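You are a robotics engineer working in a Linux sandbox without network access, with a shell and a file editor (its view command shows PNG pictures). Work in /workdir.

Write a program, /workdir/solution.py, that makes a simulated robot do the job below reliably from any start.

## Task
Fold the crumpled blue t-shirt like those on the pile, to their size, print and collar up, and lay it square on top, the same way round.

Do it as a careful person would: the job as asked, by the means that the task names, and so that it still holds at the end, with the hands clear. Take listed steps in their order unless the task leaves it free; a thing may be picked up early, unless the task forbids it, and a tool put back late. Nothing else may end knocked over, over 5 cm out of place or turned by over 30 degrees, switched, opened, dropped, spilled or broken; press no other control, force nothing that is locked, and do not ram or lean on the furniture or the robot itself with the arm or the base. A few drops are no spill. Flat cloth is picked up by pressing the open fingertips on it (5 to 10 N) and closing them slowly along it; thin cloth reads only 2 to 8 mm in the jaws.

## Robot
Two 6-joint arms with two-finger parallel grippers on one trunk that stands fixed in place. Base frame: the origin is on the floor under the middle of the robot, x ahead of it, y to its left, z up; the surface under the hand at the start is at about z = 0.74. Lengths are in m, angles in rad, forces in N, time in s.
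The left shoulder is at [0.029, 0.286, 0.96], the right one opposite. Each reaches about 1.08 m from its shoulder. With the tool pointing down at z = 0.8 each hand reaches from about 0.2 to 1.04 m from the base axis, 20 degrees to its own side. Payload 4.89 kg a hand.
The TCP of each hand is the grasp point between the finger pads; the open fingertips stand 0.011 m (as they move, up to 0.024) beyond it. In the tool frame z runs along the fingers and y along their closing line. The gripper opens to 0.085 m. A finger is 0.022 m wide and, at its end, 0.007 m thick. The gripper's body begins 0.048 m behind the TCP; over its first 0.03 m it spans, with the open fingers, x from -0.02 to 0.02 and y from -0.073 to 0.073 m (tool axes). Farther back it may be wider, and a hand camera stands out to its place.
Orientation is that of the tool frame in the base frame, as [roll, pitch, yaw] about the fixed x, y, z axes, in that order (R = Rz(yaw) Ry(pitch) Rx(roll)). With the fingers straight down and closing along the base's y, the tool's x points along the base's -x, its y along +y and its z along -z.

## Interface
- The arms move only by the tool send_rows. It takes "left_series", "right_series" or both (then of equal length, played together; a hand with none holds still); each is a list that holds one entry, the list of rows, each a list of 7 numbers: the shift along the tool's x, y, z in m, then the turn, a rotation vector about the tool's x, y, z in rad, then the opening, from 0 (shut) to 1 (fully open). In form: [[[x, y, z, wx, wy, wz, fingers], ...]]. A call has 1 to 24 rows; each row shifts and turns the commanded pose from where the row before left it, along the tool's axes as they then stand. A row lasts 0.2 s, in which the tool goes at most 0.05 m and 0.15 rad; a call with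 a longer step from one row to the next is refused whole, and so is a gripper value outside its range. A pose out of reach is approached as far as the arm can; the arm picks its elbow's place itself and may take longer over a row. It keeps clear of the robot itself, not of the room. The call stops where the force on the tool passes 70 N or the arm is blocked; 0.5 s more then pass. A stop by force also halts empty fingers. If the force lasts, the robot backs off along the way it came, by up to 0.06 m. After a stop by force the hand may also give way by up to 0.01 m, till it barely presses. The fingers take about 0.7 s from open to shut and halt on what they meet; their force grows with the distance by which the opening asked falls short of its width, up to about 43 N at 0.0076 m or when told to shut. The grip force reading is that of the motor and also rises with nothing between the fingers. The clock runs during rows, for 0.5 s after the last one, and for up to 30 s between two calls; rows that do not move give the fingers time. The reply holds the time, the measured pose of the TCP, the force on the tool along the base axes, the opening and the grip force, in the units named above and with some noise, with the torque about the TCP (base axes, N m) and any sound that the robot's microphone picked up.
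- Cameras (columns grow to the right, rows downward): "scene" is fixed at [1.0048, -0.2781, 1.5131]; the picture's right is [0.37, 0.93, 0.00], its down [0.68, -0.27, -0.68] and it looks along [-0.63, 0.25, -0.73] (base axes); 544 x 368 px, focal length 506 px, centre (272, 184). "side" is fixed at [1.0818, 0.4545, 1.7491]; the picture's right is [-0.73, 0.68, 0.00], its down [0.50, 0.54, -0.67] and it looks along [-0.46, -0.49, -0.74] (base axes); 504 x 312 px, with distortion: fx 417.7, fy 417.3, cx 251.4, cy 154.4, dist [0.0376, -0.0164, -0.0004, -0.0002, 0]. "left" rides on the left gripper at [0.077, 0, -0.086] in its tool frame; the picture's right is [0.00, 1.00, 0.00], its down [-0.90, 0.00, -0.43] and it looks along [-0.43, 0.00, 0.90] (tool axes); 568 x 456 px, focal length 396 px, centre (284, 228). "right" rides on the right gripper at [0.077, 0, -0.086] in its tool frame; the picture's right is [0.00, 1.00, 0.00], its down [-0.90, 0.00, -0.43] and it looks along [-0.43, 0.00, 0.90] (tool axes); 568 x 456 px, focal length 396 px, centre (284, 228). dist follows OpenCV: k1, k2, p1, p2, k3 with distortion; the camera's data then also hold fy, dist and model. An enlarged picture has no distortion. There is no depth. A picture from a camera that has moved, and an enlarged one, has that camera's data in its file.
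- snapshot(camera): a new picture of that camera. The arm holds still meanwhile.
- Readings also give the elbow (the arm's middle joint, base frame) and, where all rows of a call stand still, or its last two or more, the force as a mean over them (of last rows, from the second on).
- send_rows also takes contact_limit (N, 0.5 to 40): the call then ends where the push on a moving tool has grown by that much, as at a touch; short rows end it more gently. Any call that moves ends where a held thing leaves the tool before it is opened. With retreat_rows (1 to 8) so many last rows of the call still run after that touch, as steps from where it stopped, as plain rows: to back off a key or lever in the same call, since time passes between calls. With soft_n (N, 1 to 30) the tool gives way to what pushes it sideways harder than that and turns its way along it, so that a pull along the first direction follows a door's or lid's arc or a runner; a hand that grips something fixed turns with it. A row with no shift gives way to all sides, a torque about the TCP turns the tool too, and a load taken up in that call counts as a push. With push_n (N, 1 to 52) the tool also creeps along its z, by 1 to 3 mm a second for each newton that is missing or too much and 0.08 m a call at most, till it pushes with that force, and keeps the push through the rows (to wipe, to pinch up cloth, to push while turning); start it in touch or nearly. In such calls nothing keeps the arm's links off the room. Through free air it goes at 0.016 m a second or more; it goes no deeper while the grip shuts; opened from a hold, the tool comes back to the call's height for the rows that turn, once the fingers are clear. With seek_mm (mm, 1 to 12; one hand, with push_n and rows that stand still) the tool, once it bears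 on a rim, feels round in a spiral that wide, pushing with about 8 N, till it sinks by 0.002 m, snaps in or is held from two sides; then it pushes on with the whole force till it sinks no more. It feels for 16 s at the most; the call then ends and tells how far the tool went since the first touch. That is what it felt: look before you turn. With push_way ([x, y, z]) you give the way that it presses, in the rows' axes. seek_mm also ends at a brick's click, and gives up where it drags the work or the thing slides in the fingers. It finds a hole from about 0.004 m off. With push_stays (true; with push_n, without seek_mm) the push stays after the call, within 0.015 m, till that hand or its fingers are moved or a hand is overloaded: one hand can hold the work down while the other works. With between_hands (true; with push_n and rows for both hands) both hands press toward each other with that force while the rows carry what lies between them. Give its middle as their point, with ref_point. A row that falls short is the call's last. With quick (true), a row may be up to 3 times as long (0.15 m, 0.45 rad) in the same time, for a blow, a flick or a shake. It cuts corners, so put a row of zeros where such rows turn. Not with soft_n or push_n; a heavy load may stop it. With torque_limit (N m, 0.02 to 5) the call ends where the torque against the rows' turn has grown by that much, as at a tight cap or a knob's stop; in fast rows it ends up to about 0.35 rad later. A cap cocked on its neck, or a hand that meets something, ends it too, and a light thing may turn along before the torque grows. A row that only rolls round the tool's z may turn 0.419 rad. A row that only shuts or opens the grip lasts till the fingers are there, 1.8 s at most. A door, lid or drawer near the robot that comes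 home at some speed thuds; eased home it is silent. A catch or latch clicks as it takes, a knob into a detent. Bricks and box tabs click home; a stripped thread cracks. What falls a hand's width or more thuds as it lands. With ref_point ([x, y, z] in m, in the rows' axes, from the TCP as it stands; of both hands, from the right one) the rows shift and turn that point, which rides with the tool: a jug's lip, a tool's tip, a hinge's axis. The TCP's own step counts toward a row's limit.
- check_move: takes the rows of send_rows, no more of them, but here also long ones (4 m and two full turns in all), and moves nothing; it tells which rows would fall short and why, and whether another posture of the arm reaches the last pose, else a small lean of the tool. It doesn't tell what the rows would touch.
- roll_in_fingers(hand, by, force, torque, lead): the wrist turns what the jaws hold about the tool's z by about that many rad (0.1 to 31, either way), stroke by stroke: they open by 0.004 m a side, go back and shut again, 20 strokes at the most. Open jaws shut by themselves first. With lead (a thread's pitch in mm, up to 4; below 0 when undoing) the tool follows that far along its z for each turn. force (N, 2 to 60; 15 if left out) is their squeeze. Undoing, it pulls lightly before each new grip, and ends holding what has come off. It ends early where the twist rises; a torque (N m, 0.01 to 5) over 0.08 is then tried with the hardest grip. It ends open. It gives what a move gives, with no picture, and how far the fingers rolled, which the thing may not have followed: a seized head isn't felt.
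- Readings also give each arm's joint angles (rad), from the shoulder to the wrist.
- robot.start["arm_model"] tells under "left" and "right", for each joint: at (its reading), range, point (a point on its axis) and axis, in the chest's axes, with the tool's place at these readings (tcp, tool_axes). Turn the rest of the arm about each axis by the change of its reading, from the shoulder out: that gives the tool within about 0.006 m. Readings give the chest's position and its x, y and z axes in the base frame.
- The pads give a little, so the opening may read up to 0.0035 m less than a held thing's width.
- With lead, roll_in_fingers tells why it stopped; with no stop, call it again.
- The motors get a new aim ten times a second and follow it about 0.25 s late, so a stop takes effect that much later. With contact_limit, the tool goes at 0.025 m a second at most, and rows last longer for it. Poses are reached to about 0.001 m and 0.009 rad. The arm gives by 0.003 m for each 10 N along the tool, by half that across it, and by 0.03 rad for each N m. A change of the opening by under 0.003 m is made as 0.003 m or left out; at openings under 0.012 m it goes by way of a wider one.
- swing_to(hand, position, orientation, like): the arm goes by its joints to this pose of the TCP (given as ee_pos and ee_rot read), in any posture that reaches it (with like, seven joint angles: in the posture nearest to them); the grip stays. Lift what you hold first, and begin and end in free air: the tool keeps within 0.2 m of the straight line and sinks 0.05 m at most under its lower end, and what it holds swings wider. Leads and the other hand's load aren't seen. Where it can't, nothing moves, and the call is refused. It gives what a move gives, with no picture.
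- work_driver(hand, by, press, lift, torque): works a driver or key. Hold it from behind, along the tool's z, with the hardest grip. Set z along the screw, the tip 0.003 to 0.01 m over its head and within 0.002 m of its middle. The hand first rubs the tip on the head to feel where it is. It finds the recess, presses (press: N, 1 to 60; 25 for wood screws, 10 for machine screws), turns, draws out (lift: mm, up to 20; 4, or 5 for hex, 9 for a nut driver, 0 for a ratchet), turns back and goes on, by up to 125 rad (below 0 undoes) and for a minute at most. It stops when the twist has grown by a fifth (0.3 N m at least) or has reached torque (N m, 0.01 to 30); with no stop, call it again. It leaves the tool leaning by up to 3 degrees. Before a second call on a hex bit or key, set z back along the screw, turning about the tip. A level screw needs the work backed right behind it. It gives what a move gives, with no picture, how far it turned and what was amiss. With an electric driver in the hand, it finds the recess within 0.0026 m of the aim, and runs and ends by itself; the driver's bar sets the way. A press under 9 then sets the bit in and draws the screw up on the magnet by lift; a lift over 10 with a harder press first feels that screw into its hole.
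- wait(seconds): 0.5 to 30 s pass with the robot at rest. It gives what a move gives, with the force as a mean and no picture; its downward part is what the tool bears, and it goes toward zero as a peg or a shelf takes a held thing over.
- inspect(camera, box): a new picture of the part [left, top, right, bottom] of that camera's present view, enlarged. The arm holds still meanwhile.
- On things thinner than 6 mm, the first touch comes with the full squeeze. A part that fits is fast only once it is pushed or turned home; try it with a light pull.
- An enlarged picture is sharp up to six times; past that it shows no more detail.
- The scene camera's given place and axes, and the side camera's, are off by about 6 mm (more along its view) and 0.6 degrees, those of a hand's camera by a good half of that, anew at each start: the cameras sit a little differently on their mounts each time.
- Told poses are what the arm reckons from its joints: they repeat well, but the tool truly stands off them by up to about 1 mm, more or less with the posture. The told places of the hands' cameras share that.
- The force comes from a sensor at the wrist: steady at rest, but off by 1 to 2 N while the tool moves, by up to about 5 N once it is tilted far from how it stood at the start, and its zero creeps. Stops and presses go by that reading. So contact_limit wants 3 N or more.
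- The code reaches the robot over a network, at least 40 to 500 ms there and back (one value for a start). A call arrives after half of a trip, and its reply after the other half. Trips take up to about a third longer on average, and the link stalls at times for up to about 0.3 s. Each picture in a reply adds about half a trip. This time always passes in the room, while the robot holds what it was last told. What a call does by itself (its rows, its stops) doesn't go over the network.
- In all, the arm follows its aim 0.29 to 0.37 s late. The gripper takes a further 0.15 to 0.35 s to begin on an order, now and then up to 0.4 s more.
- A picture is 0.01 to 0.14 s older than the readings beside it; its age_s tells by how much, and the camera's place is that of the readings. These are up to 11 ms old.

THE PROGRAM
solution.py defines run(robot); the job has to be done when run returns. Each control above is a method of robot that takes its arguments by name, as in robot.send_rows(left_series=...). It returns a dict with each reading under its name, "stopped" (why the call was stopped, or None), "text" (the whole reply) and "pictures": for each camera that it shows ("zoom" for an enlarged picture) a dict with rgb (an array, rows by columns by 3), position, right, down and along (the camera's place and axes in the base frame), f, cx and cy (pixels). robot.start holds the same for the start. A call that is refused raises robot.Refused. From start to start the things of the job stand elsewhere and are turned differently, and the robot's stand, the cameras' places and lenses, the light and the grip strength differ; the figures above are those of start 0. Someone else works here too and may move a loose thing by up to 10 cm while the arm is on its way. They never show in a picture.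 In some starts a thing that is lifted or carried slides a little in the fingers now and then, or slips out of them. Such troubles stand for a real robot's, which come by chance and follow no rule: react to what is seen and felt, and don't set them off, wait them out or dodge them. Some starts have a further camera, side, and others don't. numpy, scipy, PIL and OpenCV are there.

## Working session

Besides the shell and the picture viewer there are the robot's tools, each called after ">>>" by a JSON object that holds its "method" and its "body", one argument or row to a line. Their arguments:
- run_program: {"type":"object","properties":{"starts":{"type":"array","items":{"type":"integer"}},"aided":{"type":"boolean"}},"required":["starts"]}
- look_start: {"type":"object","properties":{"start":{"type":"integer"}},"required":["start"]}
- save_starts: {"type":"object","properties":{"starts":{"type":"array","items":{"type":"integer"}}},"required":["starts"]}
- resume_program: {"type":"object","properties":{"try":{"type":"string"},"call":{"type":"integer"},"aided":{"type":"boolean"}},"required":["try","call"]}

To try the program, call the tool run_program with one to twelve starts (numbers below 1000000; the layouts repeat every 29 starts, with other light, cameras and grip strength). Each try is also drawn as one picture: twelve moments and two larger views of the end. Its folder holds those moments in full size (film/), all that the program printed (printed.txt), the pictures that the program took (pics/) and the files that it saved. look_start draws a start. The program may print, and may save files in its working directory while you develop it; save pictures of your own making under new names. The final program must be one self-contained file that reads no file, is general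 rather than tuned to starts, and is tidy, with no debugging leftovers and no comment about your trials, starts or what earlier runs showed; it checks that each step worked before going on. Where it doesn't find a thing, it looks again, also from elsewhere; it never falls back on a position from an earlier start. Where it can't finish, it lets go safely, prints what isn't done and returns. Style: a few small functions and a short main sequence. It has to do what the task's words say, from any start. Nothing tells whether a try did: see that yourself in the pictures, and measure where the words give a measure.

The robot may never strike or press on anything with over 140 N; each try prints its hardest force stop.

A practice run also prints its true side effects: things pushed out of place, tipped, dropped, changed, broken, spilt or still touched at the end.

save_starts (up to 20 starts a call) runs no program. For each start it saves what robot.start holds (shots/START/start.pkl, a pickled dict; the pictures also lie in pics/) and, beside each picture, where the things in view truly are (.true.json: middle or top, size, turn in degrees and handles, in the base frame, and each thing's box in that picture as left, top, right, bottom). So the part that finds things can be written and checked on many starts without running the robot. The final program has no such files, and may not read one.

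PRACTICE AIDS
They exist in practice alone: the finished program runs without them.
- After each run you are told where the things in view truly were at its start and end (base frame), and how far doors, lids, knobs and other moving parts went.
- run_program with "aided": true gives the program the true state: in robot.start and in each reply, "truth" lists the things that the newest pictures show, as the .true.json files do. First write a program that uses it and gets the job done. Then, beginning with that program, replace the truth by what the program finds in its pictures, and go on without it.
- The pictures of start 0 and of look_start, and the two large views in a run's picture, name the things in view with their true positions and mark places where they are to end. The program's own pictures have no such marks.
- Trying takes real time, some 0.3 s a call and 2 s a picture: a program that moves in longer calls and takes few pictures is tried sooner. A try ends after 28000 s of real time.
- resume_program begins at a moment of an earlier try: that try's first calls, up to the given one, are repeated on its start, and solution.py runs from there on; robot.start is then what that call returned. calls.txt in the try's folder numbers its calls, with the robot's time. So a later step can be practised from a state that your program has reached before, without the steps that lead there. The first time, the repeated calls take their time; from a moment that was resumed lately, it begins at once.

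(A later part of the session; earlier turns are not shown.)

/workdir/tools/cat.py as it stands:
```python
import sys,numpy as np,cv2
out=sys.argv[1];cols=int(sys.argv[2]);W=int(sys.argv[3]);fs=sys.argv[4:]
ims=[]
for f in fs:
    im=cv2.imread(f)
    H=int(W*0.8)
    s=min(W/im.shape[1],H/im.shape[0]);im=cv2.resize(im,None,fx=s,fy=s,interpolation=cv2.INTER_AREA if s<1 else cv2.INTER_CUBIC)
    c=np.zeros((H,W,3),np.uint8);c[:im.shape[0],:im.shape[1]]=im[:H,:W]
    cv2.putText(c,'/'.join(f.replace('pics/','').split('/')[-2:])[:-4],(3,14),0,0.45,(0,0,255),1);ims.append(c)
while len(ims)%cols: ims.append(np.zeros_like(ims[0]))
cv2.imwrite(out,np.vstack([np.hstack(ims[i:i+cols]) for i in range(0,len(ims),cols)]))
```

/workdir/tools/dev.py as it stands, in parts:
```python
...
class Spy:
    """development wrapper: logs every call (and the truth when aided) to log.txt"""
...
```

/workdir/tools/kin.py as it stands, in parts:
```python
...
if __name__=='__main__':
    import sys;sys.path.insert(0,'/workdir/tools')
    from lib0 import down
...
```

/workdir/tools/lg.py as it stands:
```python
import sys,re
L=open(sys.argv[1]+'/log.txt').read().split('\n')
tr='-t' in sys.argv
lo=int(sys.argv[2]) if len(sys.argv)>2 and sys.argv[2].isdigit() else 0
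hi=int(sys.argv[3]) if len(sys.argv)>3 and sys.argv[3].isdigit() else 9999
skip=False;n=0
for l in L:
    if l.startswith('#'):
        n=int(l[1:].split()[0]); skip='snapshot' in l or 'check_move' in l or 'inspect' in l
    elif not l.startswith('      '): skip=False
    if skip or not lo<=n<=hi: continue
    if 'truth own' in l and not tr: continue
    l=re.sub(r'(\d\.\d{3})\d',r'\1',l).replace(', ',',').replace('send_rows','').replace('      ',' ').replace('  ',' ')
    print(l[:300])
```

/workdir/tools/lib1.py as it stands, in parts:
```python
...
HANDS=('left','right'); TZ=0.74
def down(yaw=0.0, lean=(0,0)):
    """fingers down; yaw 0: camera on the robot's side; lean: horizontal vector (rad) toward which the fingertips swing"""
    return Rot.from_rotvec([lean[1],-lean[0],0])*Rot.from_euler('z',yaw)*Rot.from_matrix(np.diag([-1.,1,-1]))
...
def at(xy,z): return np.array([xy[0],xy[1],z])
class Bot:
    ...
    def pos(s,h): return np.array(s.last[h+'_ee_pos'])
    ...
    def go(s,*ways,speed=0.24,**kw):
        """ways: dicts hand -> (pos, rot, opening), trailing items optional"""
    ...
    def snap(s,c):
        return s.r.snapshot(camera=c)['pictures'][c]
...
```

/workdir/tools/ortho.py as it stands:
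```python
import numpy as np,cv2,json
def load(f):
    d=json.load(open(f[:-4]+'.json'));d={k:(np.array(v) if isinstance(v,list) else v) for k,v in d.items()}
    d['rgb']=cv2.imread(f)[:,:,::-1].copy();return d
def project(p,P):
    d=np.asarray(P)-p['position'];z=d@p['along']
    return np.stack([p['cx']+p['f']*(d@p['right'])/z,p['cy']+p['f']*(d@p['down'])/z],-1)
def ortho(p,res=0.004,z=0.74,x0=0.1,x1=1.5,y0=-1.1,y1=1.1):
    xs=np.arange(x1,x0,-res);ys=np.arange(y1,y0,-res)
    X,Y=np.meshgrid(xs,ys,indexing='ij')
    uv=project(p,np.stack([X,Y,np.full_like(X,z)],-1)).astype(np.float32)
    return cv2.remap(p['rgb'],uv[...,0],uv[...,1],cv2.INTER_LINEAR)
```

>>> {"method": "resume_program", "body": {
  "try": "007_start16",
  "call": 33,
  "aided": true
}}

```text
start 16: the program ran to its end; ended at 90 s after 18 calls; force stops 0; side effects: none; picture: runs/008_start16/film.png
truly, at the start (base frame, m): blue t-shirt middle [0.464, -0.023, 0.766], its own corners (two of the hem, then the upper outer ends) [[0.415, -0.056, 0.746], [0.431, -0.005, 0.742], [0.48, -0.054, 0.741], [0.434, 0.12, 0.747]], the middle of its top edge [0.496, 0.023, 0.742], 20% lying open; folded blue t-shirt middle [0.53, -0.34, 0.771], turned -92.0 degrees; folded blue t-shirt middle [0.527, -0.351, 0.75], turned -95.0 degrees
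truly, at the end (base frame, m): blue t-shirt middle [0.613, 0.112, 0.745], its own corners (two of the hem, then the upper outer ends) [[0.841, 0.276, 0.742], [0.851, -0.058, 0.746], [0.478, -0.135, 0.748], [0.516, 0.255, 0.741]], the middle of its top edge [0.4, 0.129, 0.742], 90% lying open
```

>>> {"method": "resume_program", "body": {
  "try": "007_start13",
  "call": 34,
  "aided": true
}}

```text
start 13: the program ran to its end; ended at 115 s after 20 calls; force stops 0; side effects: none; picture: runs/009_start13/film.png
truly, at the start (base frame, m): blue t-shirt middle [0.546, 0.04, 0.766], its own corners (two of the hem, then the upper outer ends) [[0.5, 0.001, 0.746], [0.511, 0.054, 0.742], [0.565, 0.011, 0.741], [0.501, 0.179, 0.747]], the middle of its top edge [0.573, 0.088, 0.742], 20% lying open; folded blue t-shirt middle [0.548, -0.422, 0.771], turned -107.0 degrees; folded blue t-shirt middle [0.544, -0.43, 0.75], turned -110.0 degrees
truly, at the end (base frame, m): blue t-shirt middle [0.677, 0.037, 0.745], its own corners (two of the hem, then the upper outer ends) [[0.921, 0.203, 0.742], [0.917, -0.142, 0.745], [0.577, -0.197, 0.747], [0.58, 0.221, 0.741]], the middle of its top edge [0.46, 0.043, 0.742], 92% lying open; folded blue t-shirt middle [0.548, -0.422, 0.771], turned -107.0 degrees
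```

```bash
cd /workdir; ls -la --time-style=full-iso runs | tail -4
```

```text
drwxr-xr-x  4 agent agent 4096 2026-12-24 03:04:46.596592849 +0000 007_start18
drwxr-xr-x  4 agent agent 4096 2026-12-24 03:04:43.432592992 +0000 007_start24
drwxr-xr-x  4 agent agent 4096 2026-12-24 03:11:31.996574643 +0000 008_start16
drwxr-xr-x  4 agent agent 4096 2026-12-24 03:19:28.672553236 +0000 009_start13
```

```bash
cd /workdir; python tools/lg.py runs/009_start13 | cut -c1-200; head -3 runs/009_start13/calls.txt; tail -1 runs/009_start13/calls.txt;  tail -1 runs/008_start16/calls.txt; python tools/cat.py view/a.png 4 470 $(for d in runs/008* runs/009*; do ls $d/pics/*left.png | tail -2|head -1;  ls $d/pics/*right.png | tail -2|head -1; ls $d/pics/*side.png | tail -2|head -1; ls $d/pics/*left.png | tail -1; done)
```

```text
#1 t=74.4 real=1/1 wait {'seconds': 0.5} 
#3 t=78.7 real=4/6 [13]  L [0.752,0.124,0.771] F[0.7,-0.3,0.1] gap 0.045 0.1 | R [0.700,-0.176,0.771] F[-0.2,0.2,1.0] gap 0.045 0.0
#4 t=86.6 real=37/43 [5] {'push_n': 7} L [0.753,0.124,0.766] F[0.2,-1.8,7.2] gap 0.005 6.0 | R [0.701,-0.175,0.766] F[-1.4,-1.1,7.5] gap 0.004 3.9
#7 t=92.4 real=24/75 [13]  L [0.472,0.172,1.277] F[-0.1,0.1,0.0] gap 0.004 2.6 | R [0.470,-0.103,1.277] F[-0.3,-0.7,-0.5] gap 0.003 2.8
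#8 t=94.1 real=6/81 [3]  L [0.469,0.183,1.280] F[-0.4,-0.2,-0.2] gap 0.004 2.5 | R [0.469,-0.112,1.28] F[-0.2,-0.4,-0.8] gap 0.003 2.3
#9 t=96.7 real=7/88 [3]  L [0.469,0.193,1.280] F[-0.2,-0.3,0.1] gap 0.004 2.5 | R [0.47,-0.119,1.280] F[-0.2,-0.6,-1.1] gap 0.003 2.9
#10 t=98.4 real=6/94 [3]  L [0.469,0.199,1.279] F[-0.4,-0.8,0.2] gap 0.004 2.6 | R [0.469,-0.127,1.280] F[-0.2,0.9,-0.6] gap 0.003 2.4
#11 t=100.1 real=6/100 [3]  L [0.469,0.208,1.279] F[-0.4,-3.3,0.4] gap 0.004 2.8 | R [0.470,-0.135,1.279] F[-0.7,2.6,-1.0] gap 0.003 2.1
#14 t=106.1 real=18/123 [18]  L [0.889,0.202,0.779] F[-0.5,-0.8,0.0] gap 0.004 2.6 | R [0.889,-0.131,0.780] F[-0.5,0.5,-0.8] gap 0.003 2.7
#15 t=108.0 real=8/131 [1]  L [0.889,0.202,0.780] F[-0.4,0.3,0.2] gap 0.042 0.0 | R [0.890,-0.131,0.780] F[-0.4,-0.9,-0.9] gap 0.042 0.1
#16 t=112.2 real=5/136 [17]  L [0.717,0.079,1.213] F[0.9,0.0,-0.3] gap 0.085 0.1 | R [0.563,-0.353,1.209] F[-0.1,-0.5,0.3] gap 0.084 0.1
 note left hand out of reach,approached as far as the arm can: row 14 (row 14: joint 3 at its end (1 is at the shoulder); short by 0.025 m and 0.07 rad)

1 1.9 s send_rows
2 5.2 s send_rows
3 8.9 s send_rows
54 114.6 s snapshot
51 90.4 s snapshot
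```

View /workdir/view/a.png

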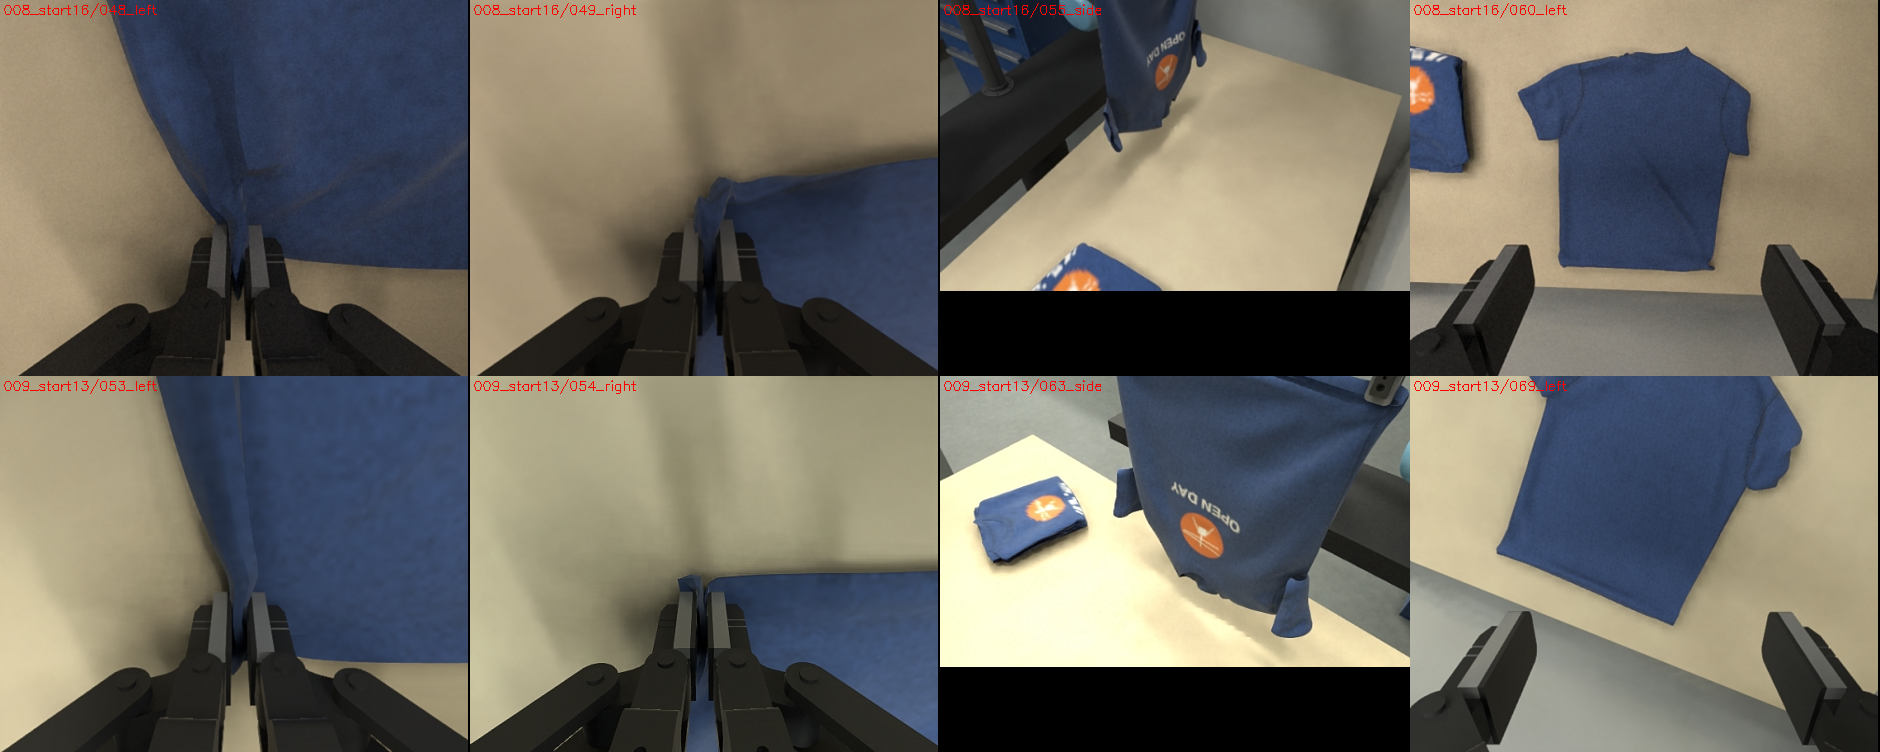

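```bash
cd /workdir; cat > /tmp/a.py <<'E'
import sys;sys.path.insert(0,'/workdir/tools')
from ortho import *
def grid(f,x0,x1,y0,y1,z=0.745,res=0.001):
    im=ortho(load(f),res,z,x0,x1,y0,y1).copy()
    im=np.clip(im.astype(float)*1.4,0,255).astype(np.uint8)
    for x in np.arange(np.ceil(x0*20)/20,x1,0.05):
        r=int((x1-x)/res); im[r:r+1,::4]=(255,0,0); cv2.putText(im,'%.2f'%x,(0,r),0,0.4,(255,0,0))
    for y in np.arange(np.ceil(y0*20)/20,y1,0.05):
        c=int((y1-y)/res); im[::4,c:c+1]=(255,0,0); cv2.putText(im,'%.2f'%y,(c,12),0,0.4,(255,0,0))
    return im
a=grid('runs/008_start16/pics/060_left.png',0.3,0.9,-0.2,0.42)
b=grid('runs/007_start24/pics/023_right.png',0.3,0.9,-0.2,0.45)
c=grid('runs/004_start0/pics/003_right.png',0.3,0.9,-0.5,-0.15,0.78)
cv2.imwrite('view/a.png',np.hstack([a[:600],b[:600],c[:600]])[:,:,::-1])
E
python /tmp/a.py; grep push_n runs/00[67]*/log.txt | sed -E 's/.*(start[0-9]+).*real=([0-9]+).*\} (.*)/\1 \2 \3/' | cut -c1-100 | head -30
```

```text
start0 16  L [0.5811, 0.0732, 0.7659] F[-1.2, 1.0, 7.4] gap 0.0029 42.8
start0 12  R [0.6514, 0.2323, 0.9398] F[-0.1, -0.5, -0.8] gap 0.0 32.5
start11 84  L [0.6688, 0.0571, 0.7675] F[0.7, -1.1, 7.1] gap 0.0027 6.7
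start11 50  R [0.5695, 0.2181, 0.7674] F[0.5, 0.6, 7.5] gap 0.0044 11.5
start12 53  L [0.5478, 0.1791, 0.7662] F[-0.3, 1.0, 6.3] gap 0.0036 8.9
start12 13  R [0.5799, 0.2166, 1.0373] F[0.8, -0.4, 0.6] gap 0.0 25.1
start15 33  L [0.5609, 0.24, 0.773] F[0.0, -0.1, 6.1] gap 0.0017 24.0
start15 17  R [0.5699, 0.1955, 1.1102] F[-0.5, -1.0, 0.8] gap 0.0 17.2
start20 48  L [0.6729, 0.174, 0.7662] F[-1.6, 0.7, 6.9] gap 0.0036 13.7
start20 18  R [0.5554, 0.3033, 0.9332] F[-0.5, -0.1, 0.3] gap 0.0 25.0
start24 36  L [0.5152, 0.0395, 0.7721] F[1.2, -0.4, 6.8] gap 0.0019 24.8
start24 25  R [0.5862, 0.2359, 0.7731] F[0.7, 1.3, 6.6] gap 0.0056 24.9
start0 42  L [0.5813, 0.0733, 0.766] F[-1.9, 1.2, 7.4] gap 0.0041 4.9
start0 39  R [0.5533, -0.0038, 0.7658] F[1.4, -0.3, 6.3] gap 0.0041 5.0
start0 52  R [0.7684, 0.0306, 0.7673] F[-0.5, -1.4, 7.2] gap 0.0043 5.4
start11 15  L [0.6685, 0.0573, 0.7669] F[-0.7, -0.6, 6.5] gap 0.0032 34.4
start11 34  R [0.6142, 0.0147, 0.7659] F[0.9, 0.6, 6.9] gap 0.0032 11.2
start11 24  R [0.7164, 0.039, 0.7677] F[0.2, 0.1, 7.9] gap 0.0048 34.5
start13 16  L [0.5054, 0.1646, 0.7661] F[-0.9, -0.8, 7.4] gap 0.0032 25.2
start13 19  R [0.5636, -0.1062, 0.7668] F[0.0, 1.4, 7.5] gap 0.0036 24.9
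start13 32  R [0.7183, -0.0735, 0.7676] F[-1.2, -1.2, 7.1] gap 0.004 24.2
start16 33  L [0.4369, 0.105, 0.7662] F[0.6, -0.7, 7.3] gap 0.0037 9.1
start16 35  R [0.5653, 0.0346, 0.7681] F[1.3, -0.6, 6.9] gap 0.004 4.6
start16 23  R [0.6113, 0.0036, 0.7687] F[-1.5, -0.2, 6.4] gap 0.004 25.8
start18 39  L [0.6784, 0.0882, 0.7665] F[-0.9, 0.1, 7.1] gap 0.0034 11.4
start18 37  R [0.5964, 0.0614, 0.7661] F[1.1, 0.6, 6.0] gap 0.0057 7.6
start18 54  R [0.7391, 0.0982, 0.7677] F[-1.5, -0.3, 6.7] gap 0.0057 6.8
start24 19  L [0.5134, 0.0493, 0.7661] F[-1.0, 0.3, 7.6] gap 0.0033 34.9
start24 41  R [0.5939, -0.0266, 0.7659] F[1.3, 0.0, 6.8] gap 0.0037 9.7
start24 26  R [0.7028, 0.034, 0.7672] F[-0.6, -0.4, 6.4] gap 0.0044 35.0
```

View /workdir/view/a.png

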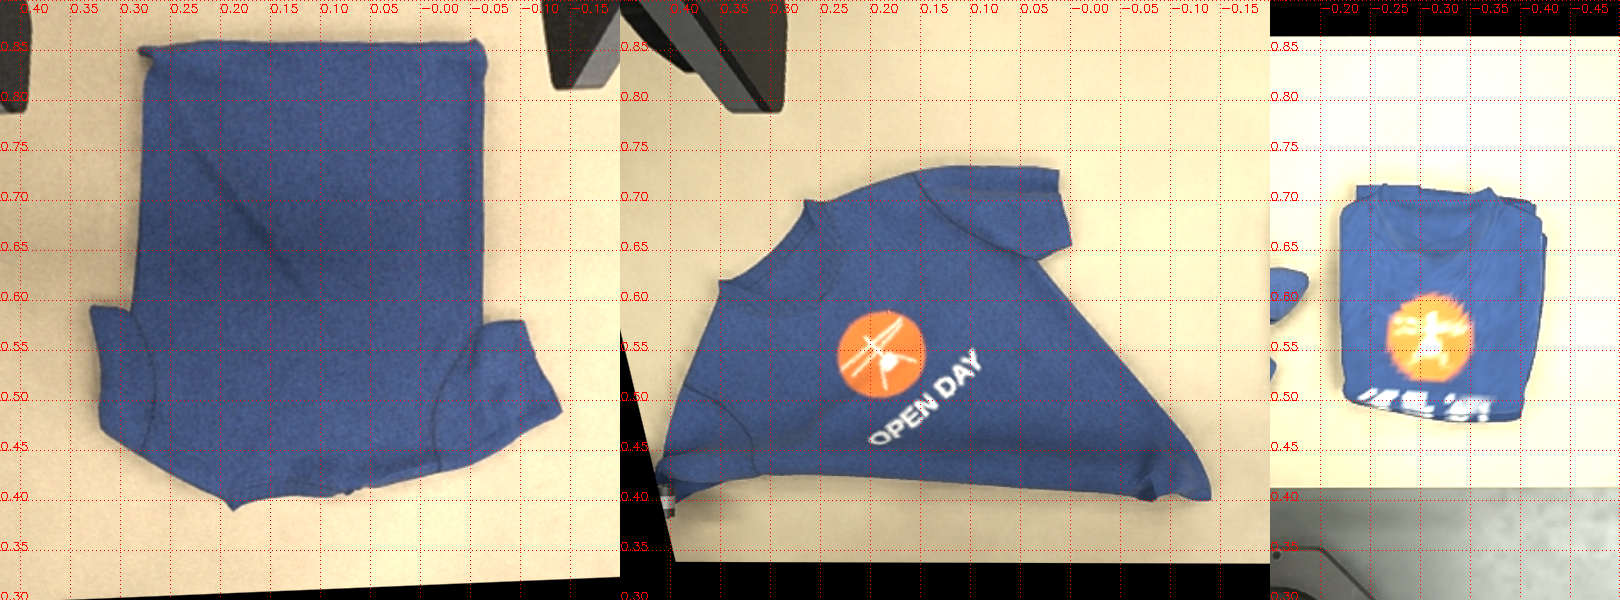

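```bash
cd /workdir; cat tools/lib1.py tools/dev.py > solution.py; cat >> solution.py <<'E'
def cams(b):
    b.snap('scene'); b.snap('side')
def pinch2(b,picks,gap=0.04,top=0.008,push=7):
    b.go({h:(at(xy,TZ+0.024+0.06),R,gap/0.085) for h,(xy,R) in picks.items()},
         {h:(at(xy,TZ+0.024+top),) for h,(xy,R) in picks.items()})
    b.go({**{h:() for h in picks},'rows':3},{**{h:(None,None,0.0) for h in picks},'rows':1},push_n=push)
def arc(b,moves,zend,n=8,k=0.85):
    ways=[]
    for i in range(1,n+1):
        a=np.pi*i/n; w={}
        for h,(p,q) in moves.items():
            p,q=np.array(p),np.array(q); r=np.linalg.norm(q-p)/2
            w[h]=(at((p+q)/2+(p-q)/2*np.cos(a),TZ+0.024+zend*i/n+k*r*np.sin(a)),)
        ways.append(w)
    b.go(*ways,speed=0.15)
def let_go(b,gap=0.03):
    b.go({h:(None,None,gap/0.085) for h in HANDS})
    b.go({h:(b.pos(h)+[0,0,0.1],) for h in HANDS})
def view(b):
    b.go({'left':([0.58,0.14,1.2],down(0,(-0.25,0)),1),'right':([0.45,-0.3,1.05],down())})
    b.snap('left')
def run(robot):
    robot=Spy(robot)
    b=Bot(robot)
    c=0.112; w=0.098
    b.go({'left':([0.7,0.4,1.0],down()),'right':([0.45,0.1,0.95],down())})
    H=(0.838,0.265); S=(0.48,0.305)
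    pinch2(b,{'left':(H,down()),'right':(S,down())})
    b.snap('left');b.snap('right')
    mir=lambda p,y:(p[0],2*y-p[1])
    arc(b,{'left':(H,mir(H,c+w)),'right':(S,mir(S,c+w))},0.012)
    b.snap('left');b.snap('right')
    let_go(b); view(b)
    H=(0.838,-0.048); S=(0.495,-0.118)
    b.go({'left':([0.75,0.1,0.95],down(0,(0.2,0))),'right':([0.45,-0.2,0.95],down())})
    pinch2(b,{'left':(H,down(0,(0.2,0))),'right':(S,down())})
    arc(b,{'left':(H,mir(H,c-w)),'right':(S,mir(S,c-w))},0.015)
    b.snap('left');b.snap('right')
    let_go(b); view(b)
E
```

```text
(no output)
```

>>> {"method": "resume_program", "body": {
  "try": "008_start16",
  "call": 51,
  "aided": true
}}

```text
start 16: the program ran to its end; ended at 124 s after 22 calls; force stops 0; side effects: none; picture: runs/010_start16/film.png
truly, at the start (base frame, m): blue t-shirt middle [0.464, -0.023, 0.766], its own corners (two of the hem, then the upper outer ends) [[0.415, -0.056, 0.746], [0.431, -0.005, 0.742], [0.48, -0.054, 0.741], [0.434, 0.12, 0.747]], the middle of its top edge [0.496, 0.023, 0.742], 20% lying open; folded blue t-shirt middle [0.53, -0.34, 0.771], turned -92.0 degrees; folded blue t-shirt middle [0.527, -0.351, 0.75], turned -95.0 degrees
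truly, at the end (base frame, m): blue t-shirt middle [0.618, 0.108, 0.748], its own corners (two of the hem, then the upper outer ends) [[0.872, 0.135, 0.755], [0.858, 0.086, 0.762], [0.484, 0.139, 0.758], [0.514, 0.144, 0.749]], the middle of its top edge [0.405, 0.133, 0.742], 48% lying open; folded blue t-shirt middle [0.53, -0.34, 0.771], turned -92.0 degrees; folded blue t-shirt middle [0.527, -0.351, 0.75], turned -95.0 degrees
```

```bash
cd /workdir; python tools/lg.py runs/010_start16 | cut -c1-200; tail -1 runs/010_start16/calls.txt;  python tools/cat.py view/a.png 4 470 $(ls runs/010*/pics/*.png | tail -8)
```

```text
#1 t=93.7 real=2/2 [12]  L [0.699,0.399,0.998] F[0.7,-0.3,-0.4] gap 0.085 0.1 | R [0.449,0.099,0.948] F[0.2,0.0,0.3] gap 0.085 0.0
#2 t=96.0 real=3/4 [8]  L [0.837,0.264,0.773] F[0.0,-1.3,-0.5] gap 0.040 0.0 | R [0.480,0.305,0.773] F[-0.5,0.0,0.4] gap 0.040 0.1
#3 t=98.5 real=10/14 [4] {'push_n': 7} L [0.838,0.264,0.766] F[1.0,-1.2,6.6] gap 0.002 25.8 | R [0.480,0.305,0.767] F[-1.4,-1.7,8.1] gap 0.003 26.0
#6 t=102.5 real=17/33 [16]  L [0.837,0.155,0.771] F[0.5,-0.4,0.0] gap 0.002 25.7 | R [0.480,0.114,0.772] F[0.3,-0.1,1.8] gap 0.003 25.8
#9 t=103.9 real=6/41 [1]  L [0.837,0.155,0.771] F[0.7,-0.5,-0.5] gap 0.029 0.1 | R [0.480,0.115,0.772] F[-0.8,-0.2,1.2] gap 0.030 0.0
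#10 t=105.2 real=5/46 [3]  L [0.838,0.155,0.872] F[0.6,0.0,0.1] gap 0.029 0.1 | R [0.480,0.114,0.871] F[-0.3,-0.1,0.6] gap 0.030 0.1
#11 t=107.8 real=2/48 [10]  L [0.579,0.139,1.199] F[0.6,-1.4,-1.8] gap 0.085 0.1 | R [0.448,-0.300,1.049] F[-0.8,0.0,-0.3] gap 0.030 0.0
#13 t=110.1 real=1/50 [7]  L [0.748,0.098,0.948] F[1.1,0.3,-0.3] gap 0.085 0.0 | R [0.450,-0.200,0.949] F[-0.3,-0.5,0.3] gap 0.030 0.1
#14 t=112.2 real=3/52 [7]  L [0.838,-0.047,0.771] F[0.9,-0.3,-0.1] gap 0.040 0.1 | R [0.495,-0.118,0.772] F[-0.6,-0.7,0.5] gap 0.040 0.1
#15 t=114.7 real=12/65 [4] {'push_n': 7} L [0.840,-0.047,0.767] F[-0.1,0.9,7.9] gap 0.002 25.7 | R [0.495,-0.117,0.766] F[-0.8,0.8,7.1] gap 0.002 25.9
#16 t=118.5 real=21/85 [16]  L [0.837,0.076,0.774] F[0.8,-1.1,1.3] gap 0.002 25.8 | R [0.493,0.145,0.776] F[-0.4,-0.5,1.0] gap 0.001 26.1
#19 t=120.1 real=7/95 [1]  L [0.837,0.076,0.774] F[0.7,-0.9,0.4] gap 0.030 0.0 | R [0.493,0.145,0.776] F[-0.4,-0.3,0.6] gap 0.030 0.0
#20 t=121.4 real=5/99 [3]  L [0.837,0.076,0.874] F[1.6,-0.3,-0.1] gap 0.030 0.0 | R [0.493,0.144,0.876] F[-0.5,0.2,-0.2] gap 0.030 0.0
#21 t=124.1 real=2/101 [10]  L [0.579,0.140,1.199] F[0.0,-0.4,-0.4] gap 0.085 0.1 | R [0.452,-0.3,1.048] F[-0.8,0.0,-0.2] gap 0.030 0.1

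73 124.1 s snapshot
```

View /workdir/view/a.png

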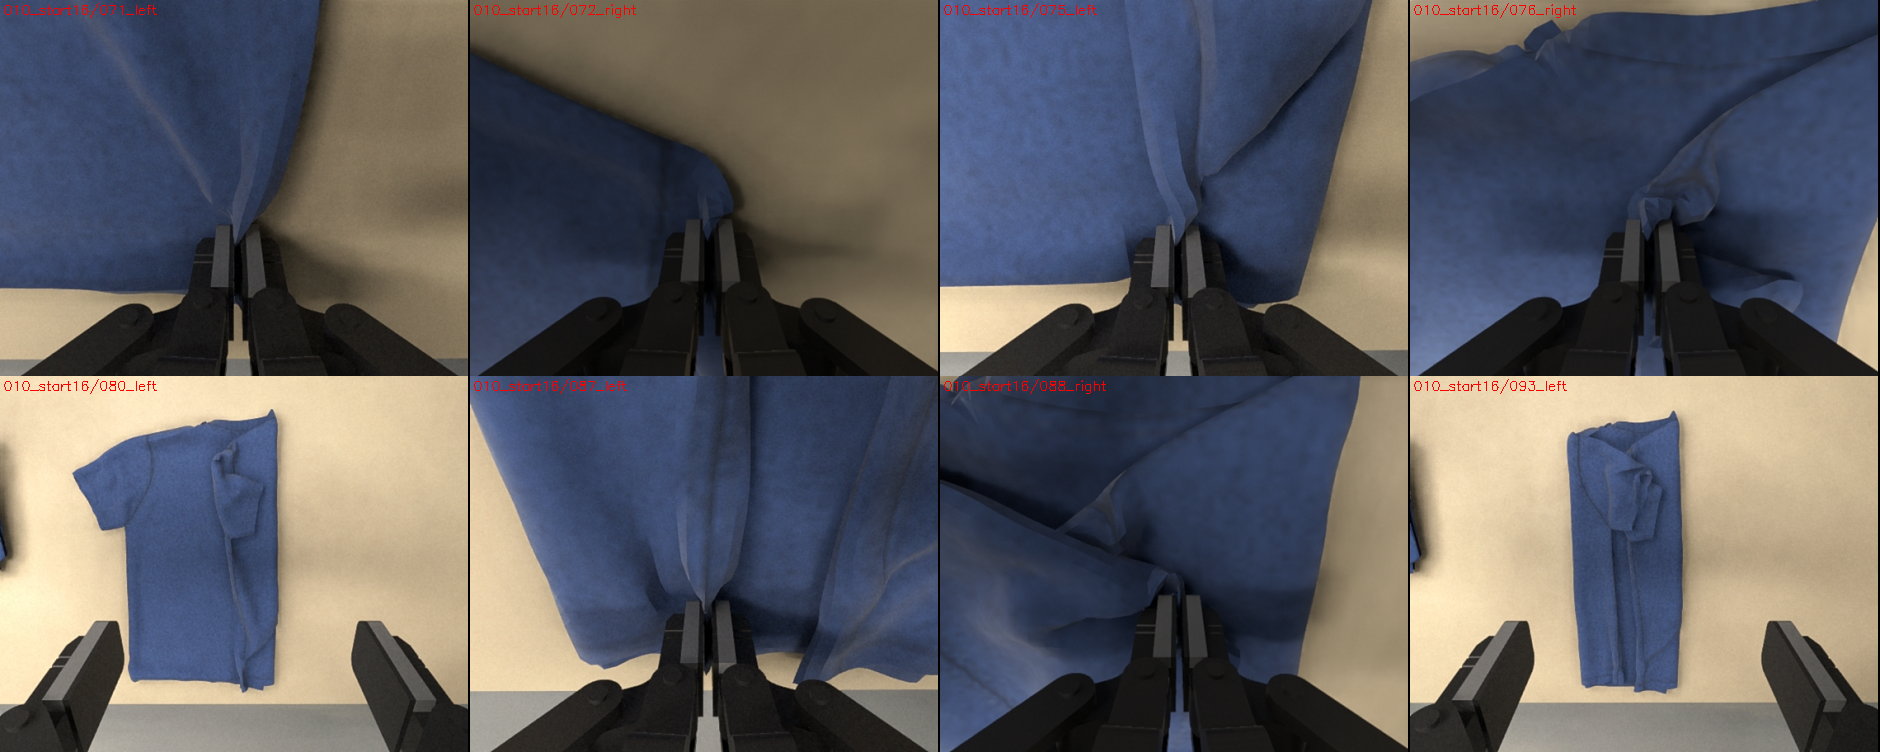

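```bash
cd /workdir; cat > tools/grid.py <<'E'
import sys;sys.path.insert(0,'/workdir/tools')
from ortho import *
def grid(f,x0,x1,y0,y1,z=0.745,res=0.001):
    im=ortho(load(f),res,z,x0,x1,y0,y1).copy()
    im=np.clip(im.astype(float)*1.4,0,255).astype(np.uint8)
    for x in np.arange(np.ceil(x0*20)/20,x1,0.05):
        r=int((x1-x)/res); im[r:r+1,::4]=(255,0,0); cv2.putText(im,'%.2f'%x,(0,r),0,0.4,(255,0,0))
    for y in np.arange(np.ceil(y0*20)/20,y1,0.05):
        c=int((y1-y)/res); im[::4,c:c+1]=(255,0,0); cv2.putText(im,'%.2f'%y,(c,12),0,0.4,(255,0,0))
    return im
def save(ims,out='/workdir/view/a.png'):
    H=max(i.shape[0] for i in ims)
    cv2.imwrite(out,np.hstack([np.pad(i,((0,H-i.shape[0]),(0,4),(0,0))) for i in ims])[:,:,::-1])
E
python - <<'E'
import sys;sys.path.insert(0,'/workdir/tools')
from grid import *
save([grid('runs/010_start16/pics/080_left.png',0.35,0.9,-0.17,0.3,0.75,0.0008),grid('runs/010_start16/pics/093_left.png',0.35,0.9,-0.05,0.3,0.75,0.0008)])
E
```

```text
(no output)
```

View /workdir/view/a.png

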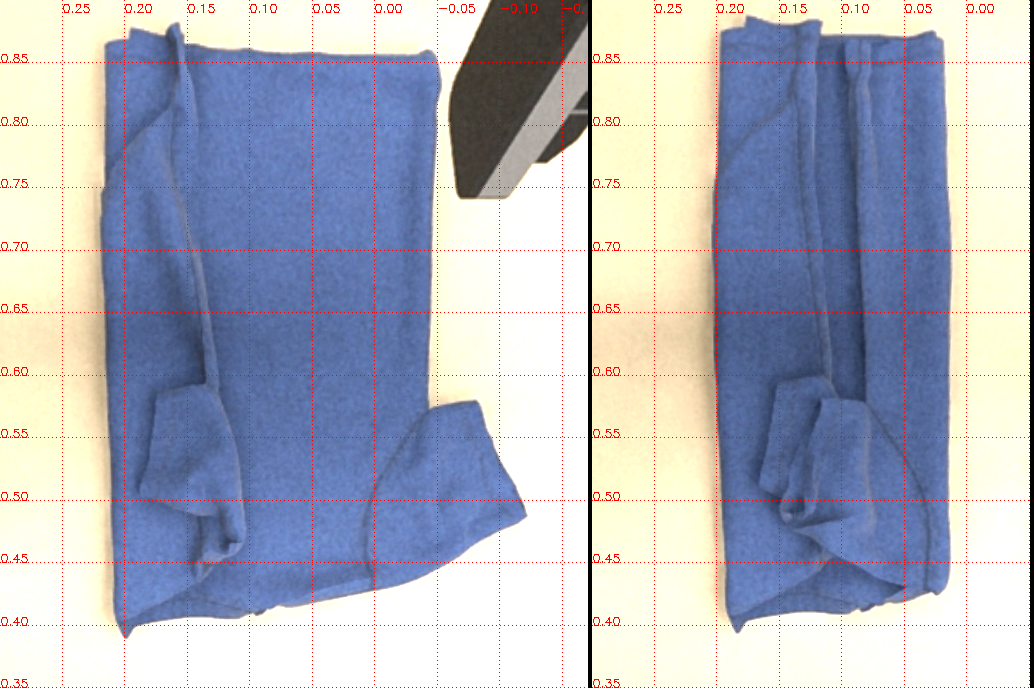

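```bash
cd /workdir; python - <<'E'
s=open('solution.py').read()
s=s[:s.index('def run(robot)')]+'''def run(robot):
    robot=Spy(robot)
    b=Bot(robot)
    RL,RR=down(-np.pi/2),down(np.pi/2)
    b.go({'left':([0.45,0.2,0.95],RL),'right':([0.45,0.0,0.95],RR)})
    A=(0.417,0.183); B=(0.44,0.03)
    pinch2(b,{'left':(A,RL),'right':(B,RR)},top=0.012)
    b.snap('left');b.snap('right')
    arc(b,{'left':(A,(0.862,0.183)),'right':(B,(0.845,0.03))},0.015,k=0.8)
    b.snap('left');b.snap('right')
    let_go(b); view(b)
    b.go({'left':([0.62,0.2,0.95],RL),'right':([0.62,0.0,0.95],RR)})
    A=(0.648,0.17); B=(0.648,0.04)
    pinch2(b,{'left':(A,RL),'right':(B,RR)},gap=0.055,top=0.02,push=10)
    b.snap('left');b.snap('right')
    two=lambda x,y,z,g=None:{'left':([x,y+0.068,z],None,g),'right':([x,y-0.068,z],None,g)}
    b.go(two(0.70,0.105,0.88),two(0.75,0.105,1.06),speed=0.15)
    cams(b)
    b.go(two(0.62,-0.1,1.08),two(0.6,-0.34,1.08),{'left':(),'rows':2})
    cams(b)
    b.go(two(0.62,-0.34,1.02),two(0.56,-0.34,0.97),two(0.46,-0.34,0.88),two(0.425,-0.34,0.82),speed=0.12)
    cams(b)
    let_go(b,0.04)
    b.go({'left':([0.5,0.1,1.1],down(),1),'right':([0.52,-0.34,1.15],down(0,(-0.25,0)),1)})
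    b.snap('right');cams(b)
'''
open('solution.py','w').write(s)
E
```

```text
(no output)
```

>>> {"method": "resume_program", "body": {
  "try": "010_start16",
  "call": 73,
  "aided": true
}}

```text
start 16: the program ran to its end; ended at 167 s after 32 calls; force stops 0; side effects: none; picture: runs/011_start16/film.png
truly, at the start (base frame, m): blue t-shirt middle [0.464, -0.023, 0.766], its own corners (two of the hem, then the upper outer ends) [[0.415, -0.056, 0.746], [0.431, -0.005, 0.742], [0.48, -0.054, 0.741], [0.434, 0.12, 0.747]], the middle of its top edge [0.496, 0.023, 0.742], 20% lying open; folded blue t-shirt middle [0.53, -0.34, 0.771], turned -92.0 degrees; folded blue t-shirt middle [0.527, -0.351, 0.75], turned -95.0 degrees
truly, at the end (base frame, m): blue t-shirt middle [0.637, -0.25, 0.777], its own corners (two of the hem, then the upper outer ends) [[0.598, -0.241, 0.785], [0.604, -0.336, 0.783], [0.653, -0.359, 0.793], [0.609, -0.196, 0.741]], the middle of its top edge [0.643, -0.27, 0.783], 23% lying open; folded blue t-shirt middle [0.53, -0.34, 0.771], turned -92.0 degrees; folded blue t-shirt middle [0.527, -0.351, 0.75], turned -95.0 degrees
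```

```bash
cd /workdir; python tools/lg.py runs/011_start16 | cut -c1-200; tail -1 runs/011_start16/calls.txt;  python tools/cat.py view/a.png 4 470 $(ls runs/011*/pics/*.png | tail -16)
```

```text
#1 t=127.2 real=2/2 [12]  L [0.448,0.201,0.950] F[0.9,-1.0,0.2] gap 0.085 0.2 | R [0.450,0.000,0.949] F[-0.2,0.1,0.3] gap 0.030 0.0
#2 t=128.9 real=3/4 [5]  L [0.417,0.182,0.776] F[1.3,-0.6,0.7] gap 0.04 0.0 | R [0.439,0.030,0.776] F[-0.4,0.0,0.8] gap 0.04 0.0
#3 t=132.3 real=20/25 [4] {'push_n': 7} L [0.417,0.182,0.768] F[1.1,-0.4,7.0] gap 0.004 25.5 | R [0.439,0.030,0.768] F[-1.4,-0.7,6.9] gap 0.003 25.8
#6 t=138.0 real=30/57 [24]  L [0.861,0.180,0.775] F[0.1,-0.3,3.9] gap 0.004 25.7 | R [0.845,0.028,0.777] F[-1.8,-0.3,7.8] gap 0.003 26.0
#9 t=140.5 real=14/74 [1]  L [0.861,0.180,0.776] F[0.5,-0.7,0.5] gap 0.030 0.0 | R [0.846,0.028,0.779] F[-0.4,-0.1,1.6] gap 0.030 0.1
#10 t=141.9 real=8/82 [3]  L [0.861,0.180,0.873] F[-0.2,-0.8,-1.0] gap 0.030 0.0 | R [0.845,0.028,0.873] F[-0.7,-0.2,0.7] gap 0.030 0.0
#11 t=145.2 real=5/87 [12]  L [0.580,0.139,1.200] F[1.3,-0.7,-1.0] gap 0.085 0.1 | R [0.448,-0.298,1.049] F[-1.0,0.4,-0.1] gap 0.030 0.1
#13 t=148.4 real=2/90 [12]  L [0.620,0.199,0.949] F[0.4,-0.7,-1.0] gap 0.085 0.0 | R [0.620,-0.000,0.949] F[-0.8,-0.1,0.0] gap 0.030 0.2
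#14 t=149.9 real=3/93 [4]  L [0.647,0.170,0.784] F[0.8,-0.8,0.4] gap 0.055 0.1 | R [0.649,0.040,0.784] F[-0.6,0.3,0.3] gap 0.055 0.1
#15 t=152.6 real=19/112 [4] {'push_n': 10} L [0.649,0.170,0.773] F[1.5,0.7,9.4] gap 0.006 25.6 | R [0.649,0.040,0.772] F[-0.8,1.4,9.4] gap 0.005 25.7
#18 t=155.6 real=21/135 [11]  L [0.751,0.173,1.053] F[1.2,-2.4,-0.5] gap 0.005 25.7 | R [0.749,0.036,1.055] F[-0.9,1.9,0.2] gap 0.005 25.8
#21 t=158.9 real=21/158 [14]  L [0.603,-0.228,1.077] F[1.0,-3.8,-1.1] gap 0.005 25.4 | R [0.603,-0.367,1.08] F[-0.7,3.0,-0.1] gap 0.005 26.0
 note left hand out of reach,approached as far as the arm can: row 11 (row 11: joint 3 at its end (1 is at the shoulder); short by 0.006 m and 0.0 rad)
#24 t=160.2 real=6/166 [17]  L [0.605,-0.239,1.061] F[1.5,-7.7,-1.7] gap 0.005 25.6 | R [0.611,-0.386,1.050] F[-0.9,8.1,1.0] gap 0.005 25.4
 note left hand out of reach,approached as far as the arm can: row 2 (row 2: joint 3 at its end (1 is at the shoulder); short by 0.019 m and 0.0 rad)
#27 t=162.8 real=14/183 [1]  L [0.604,-0.241,1.060] F[0.6,-0.7,-0.9] gap 0.04 0.1 | R [0.611,-0.385,1.051] F[-0.7,0.3,0.6] gap 0.040 0.1
#28 t=163.6 real=4/186 [3]  L [0.603,-0.24,1.062] F[0.9,-0.3,-0.3] gap 0.04 0.1 | R [0.612,-0.387,1.083] F[-0.5,0.4,0.0] gap 0.040 0.0
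 note left hand out of reach,approached as far as the arm can: row 1 (row 1: joint 3 at its end (1 is at the shoulder); short by 0.033 m and 0.0 rad)
#29 t=166.8 real=2/188 [12]  L [0.499,0.100,1.100] F[0.9,-0.4,-1.1] gap 0.085 0.1 | R [0.519,-0.340,1.149] F[-1.0,0.0,1.1] gap 0.084 0.1

105 167.0 s snapshot
```

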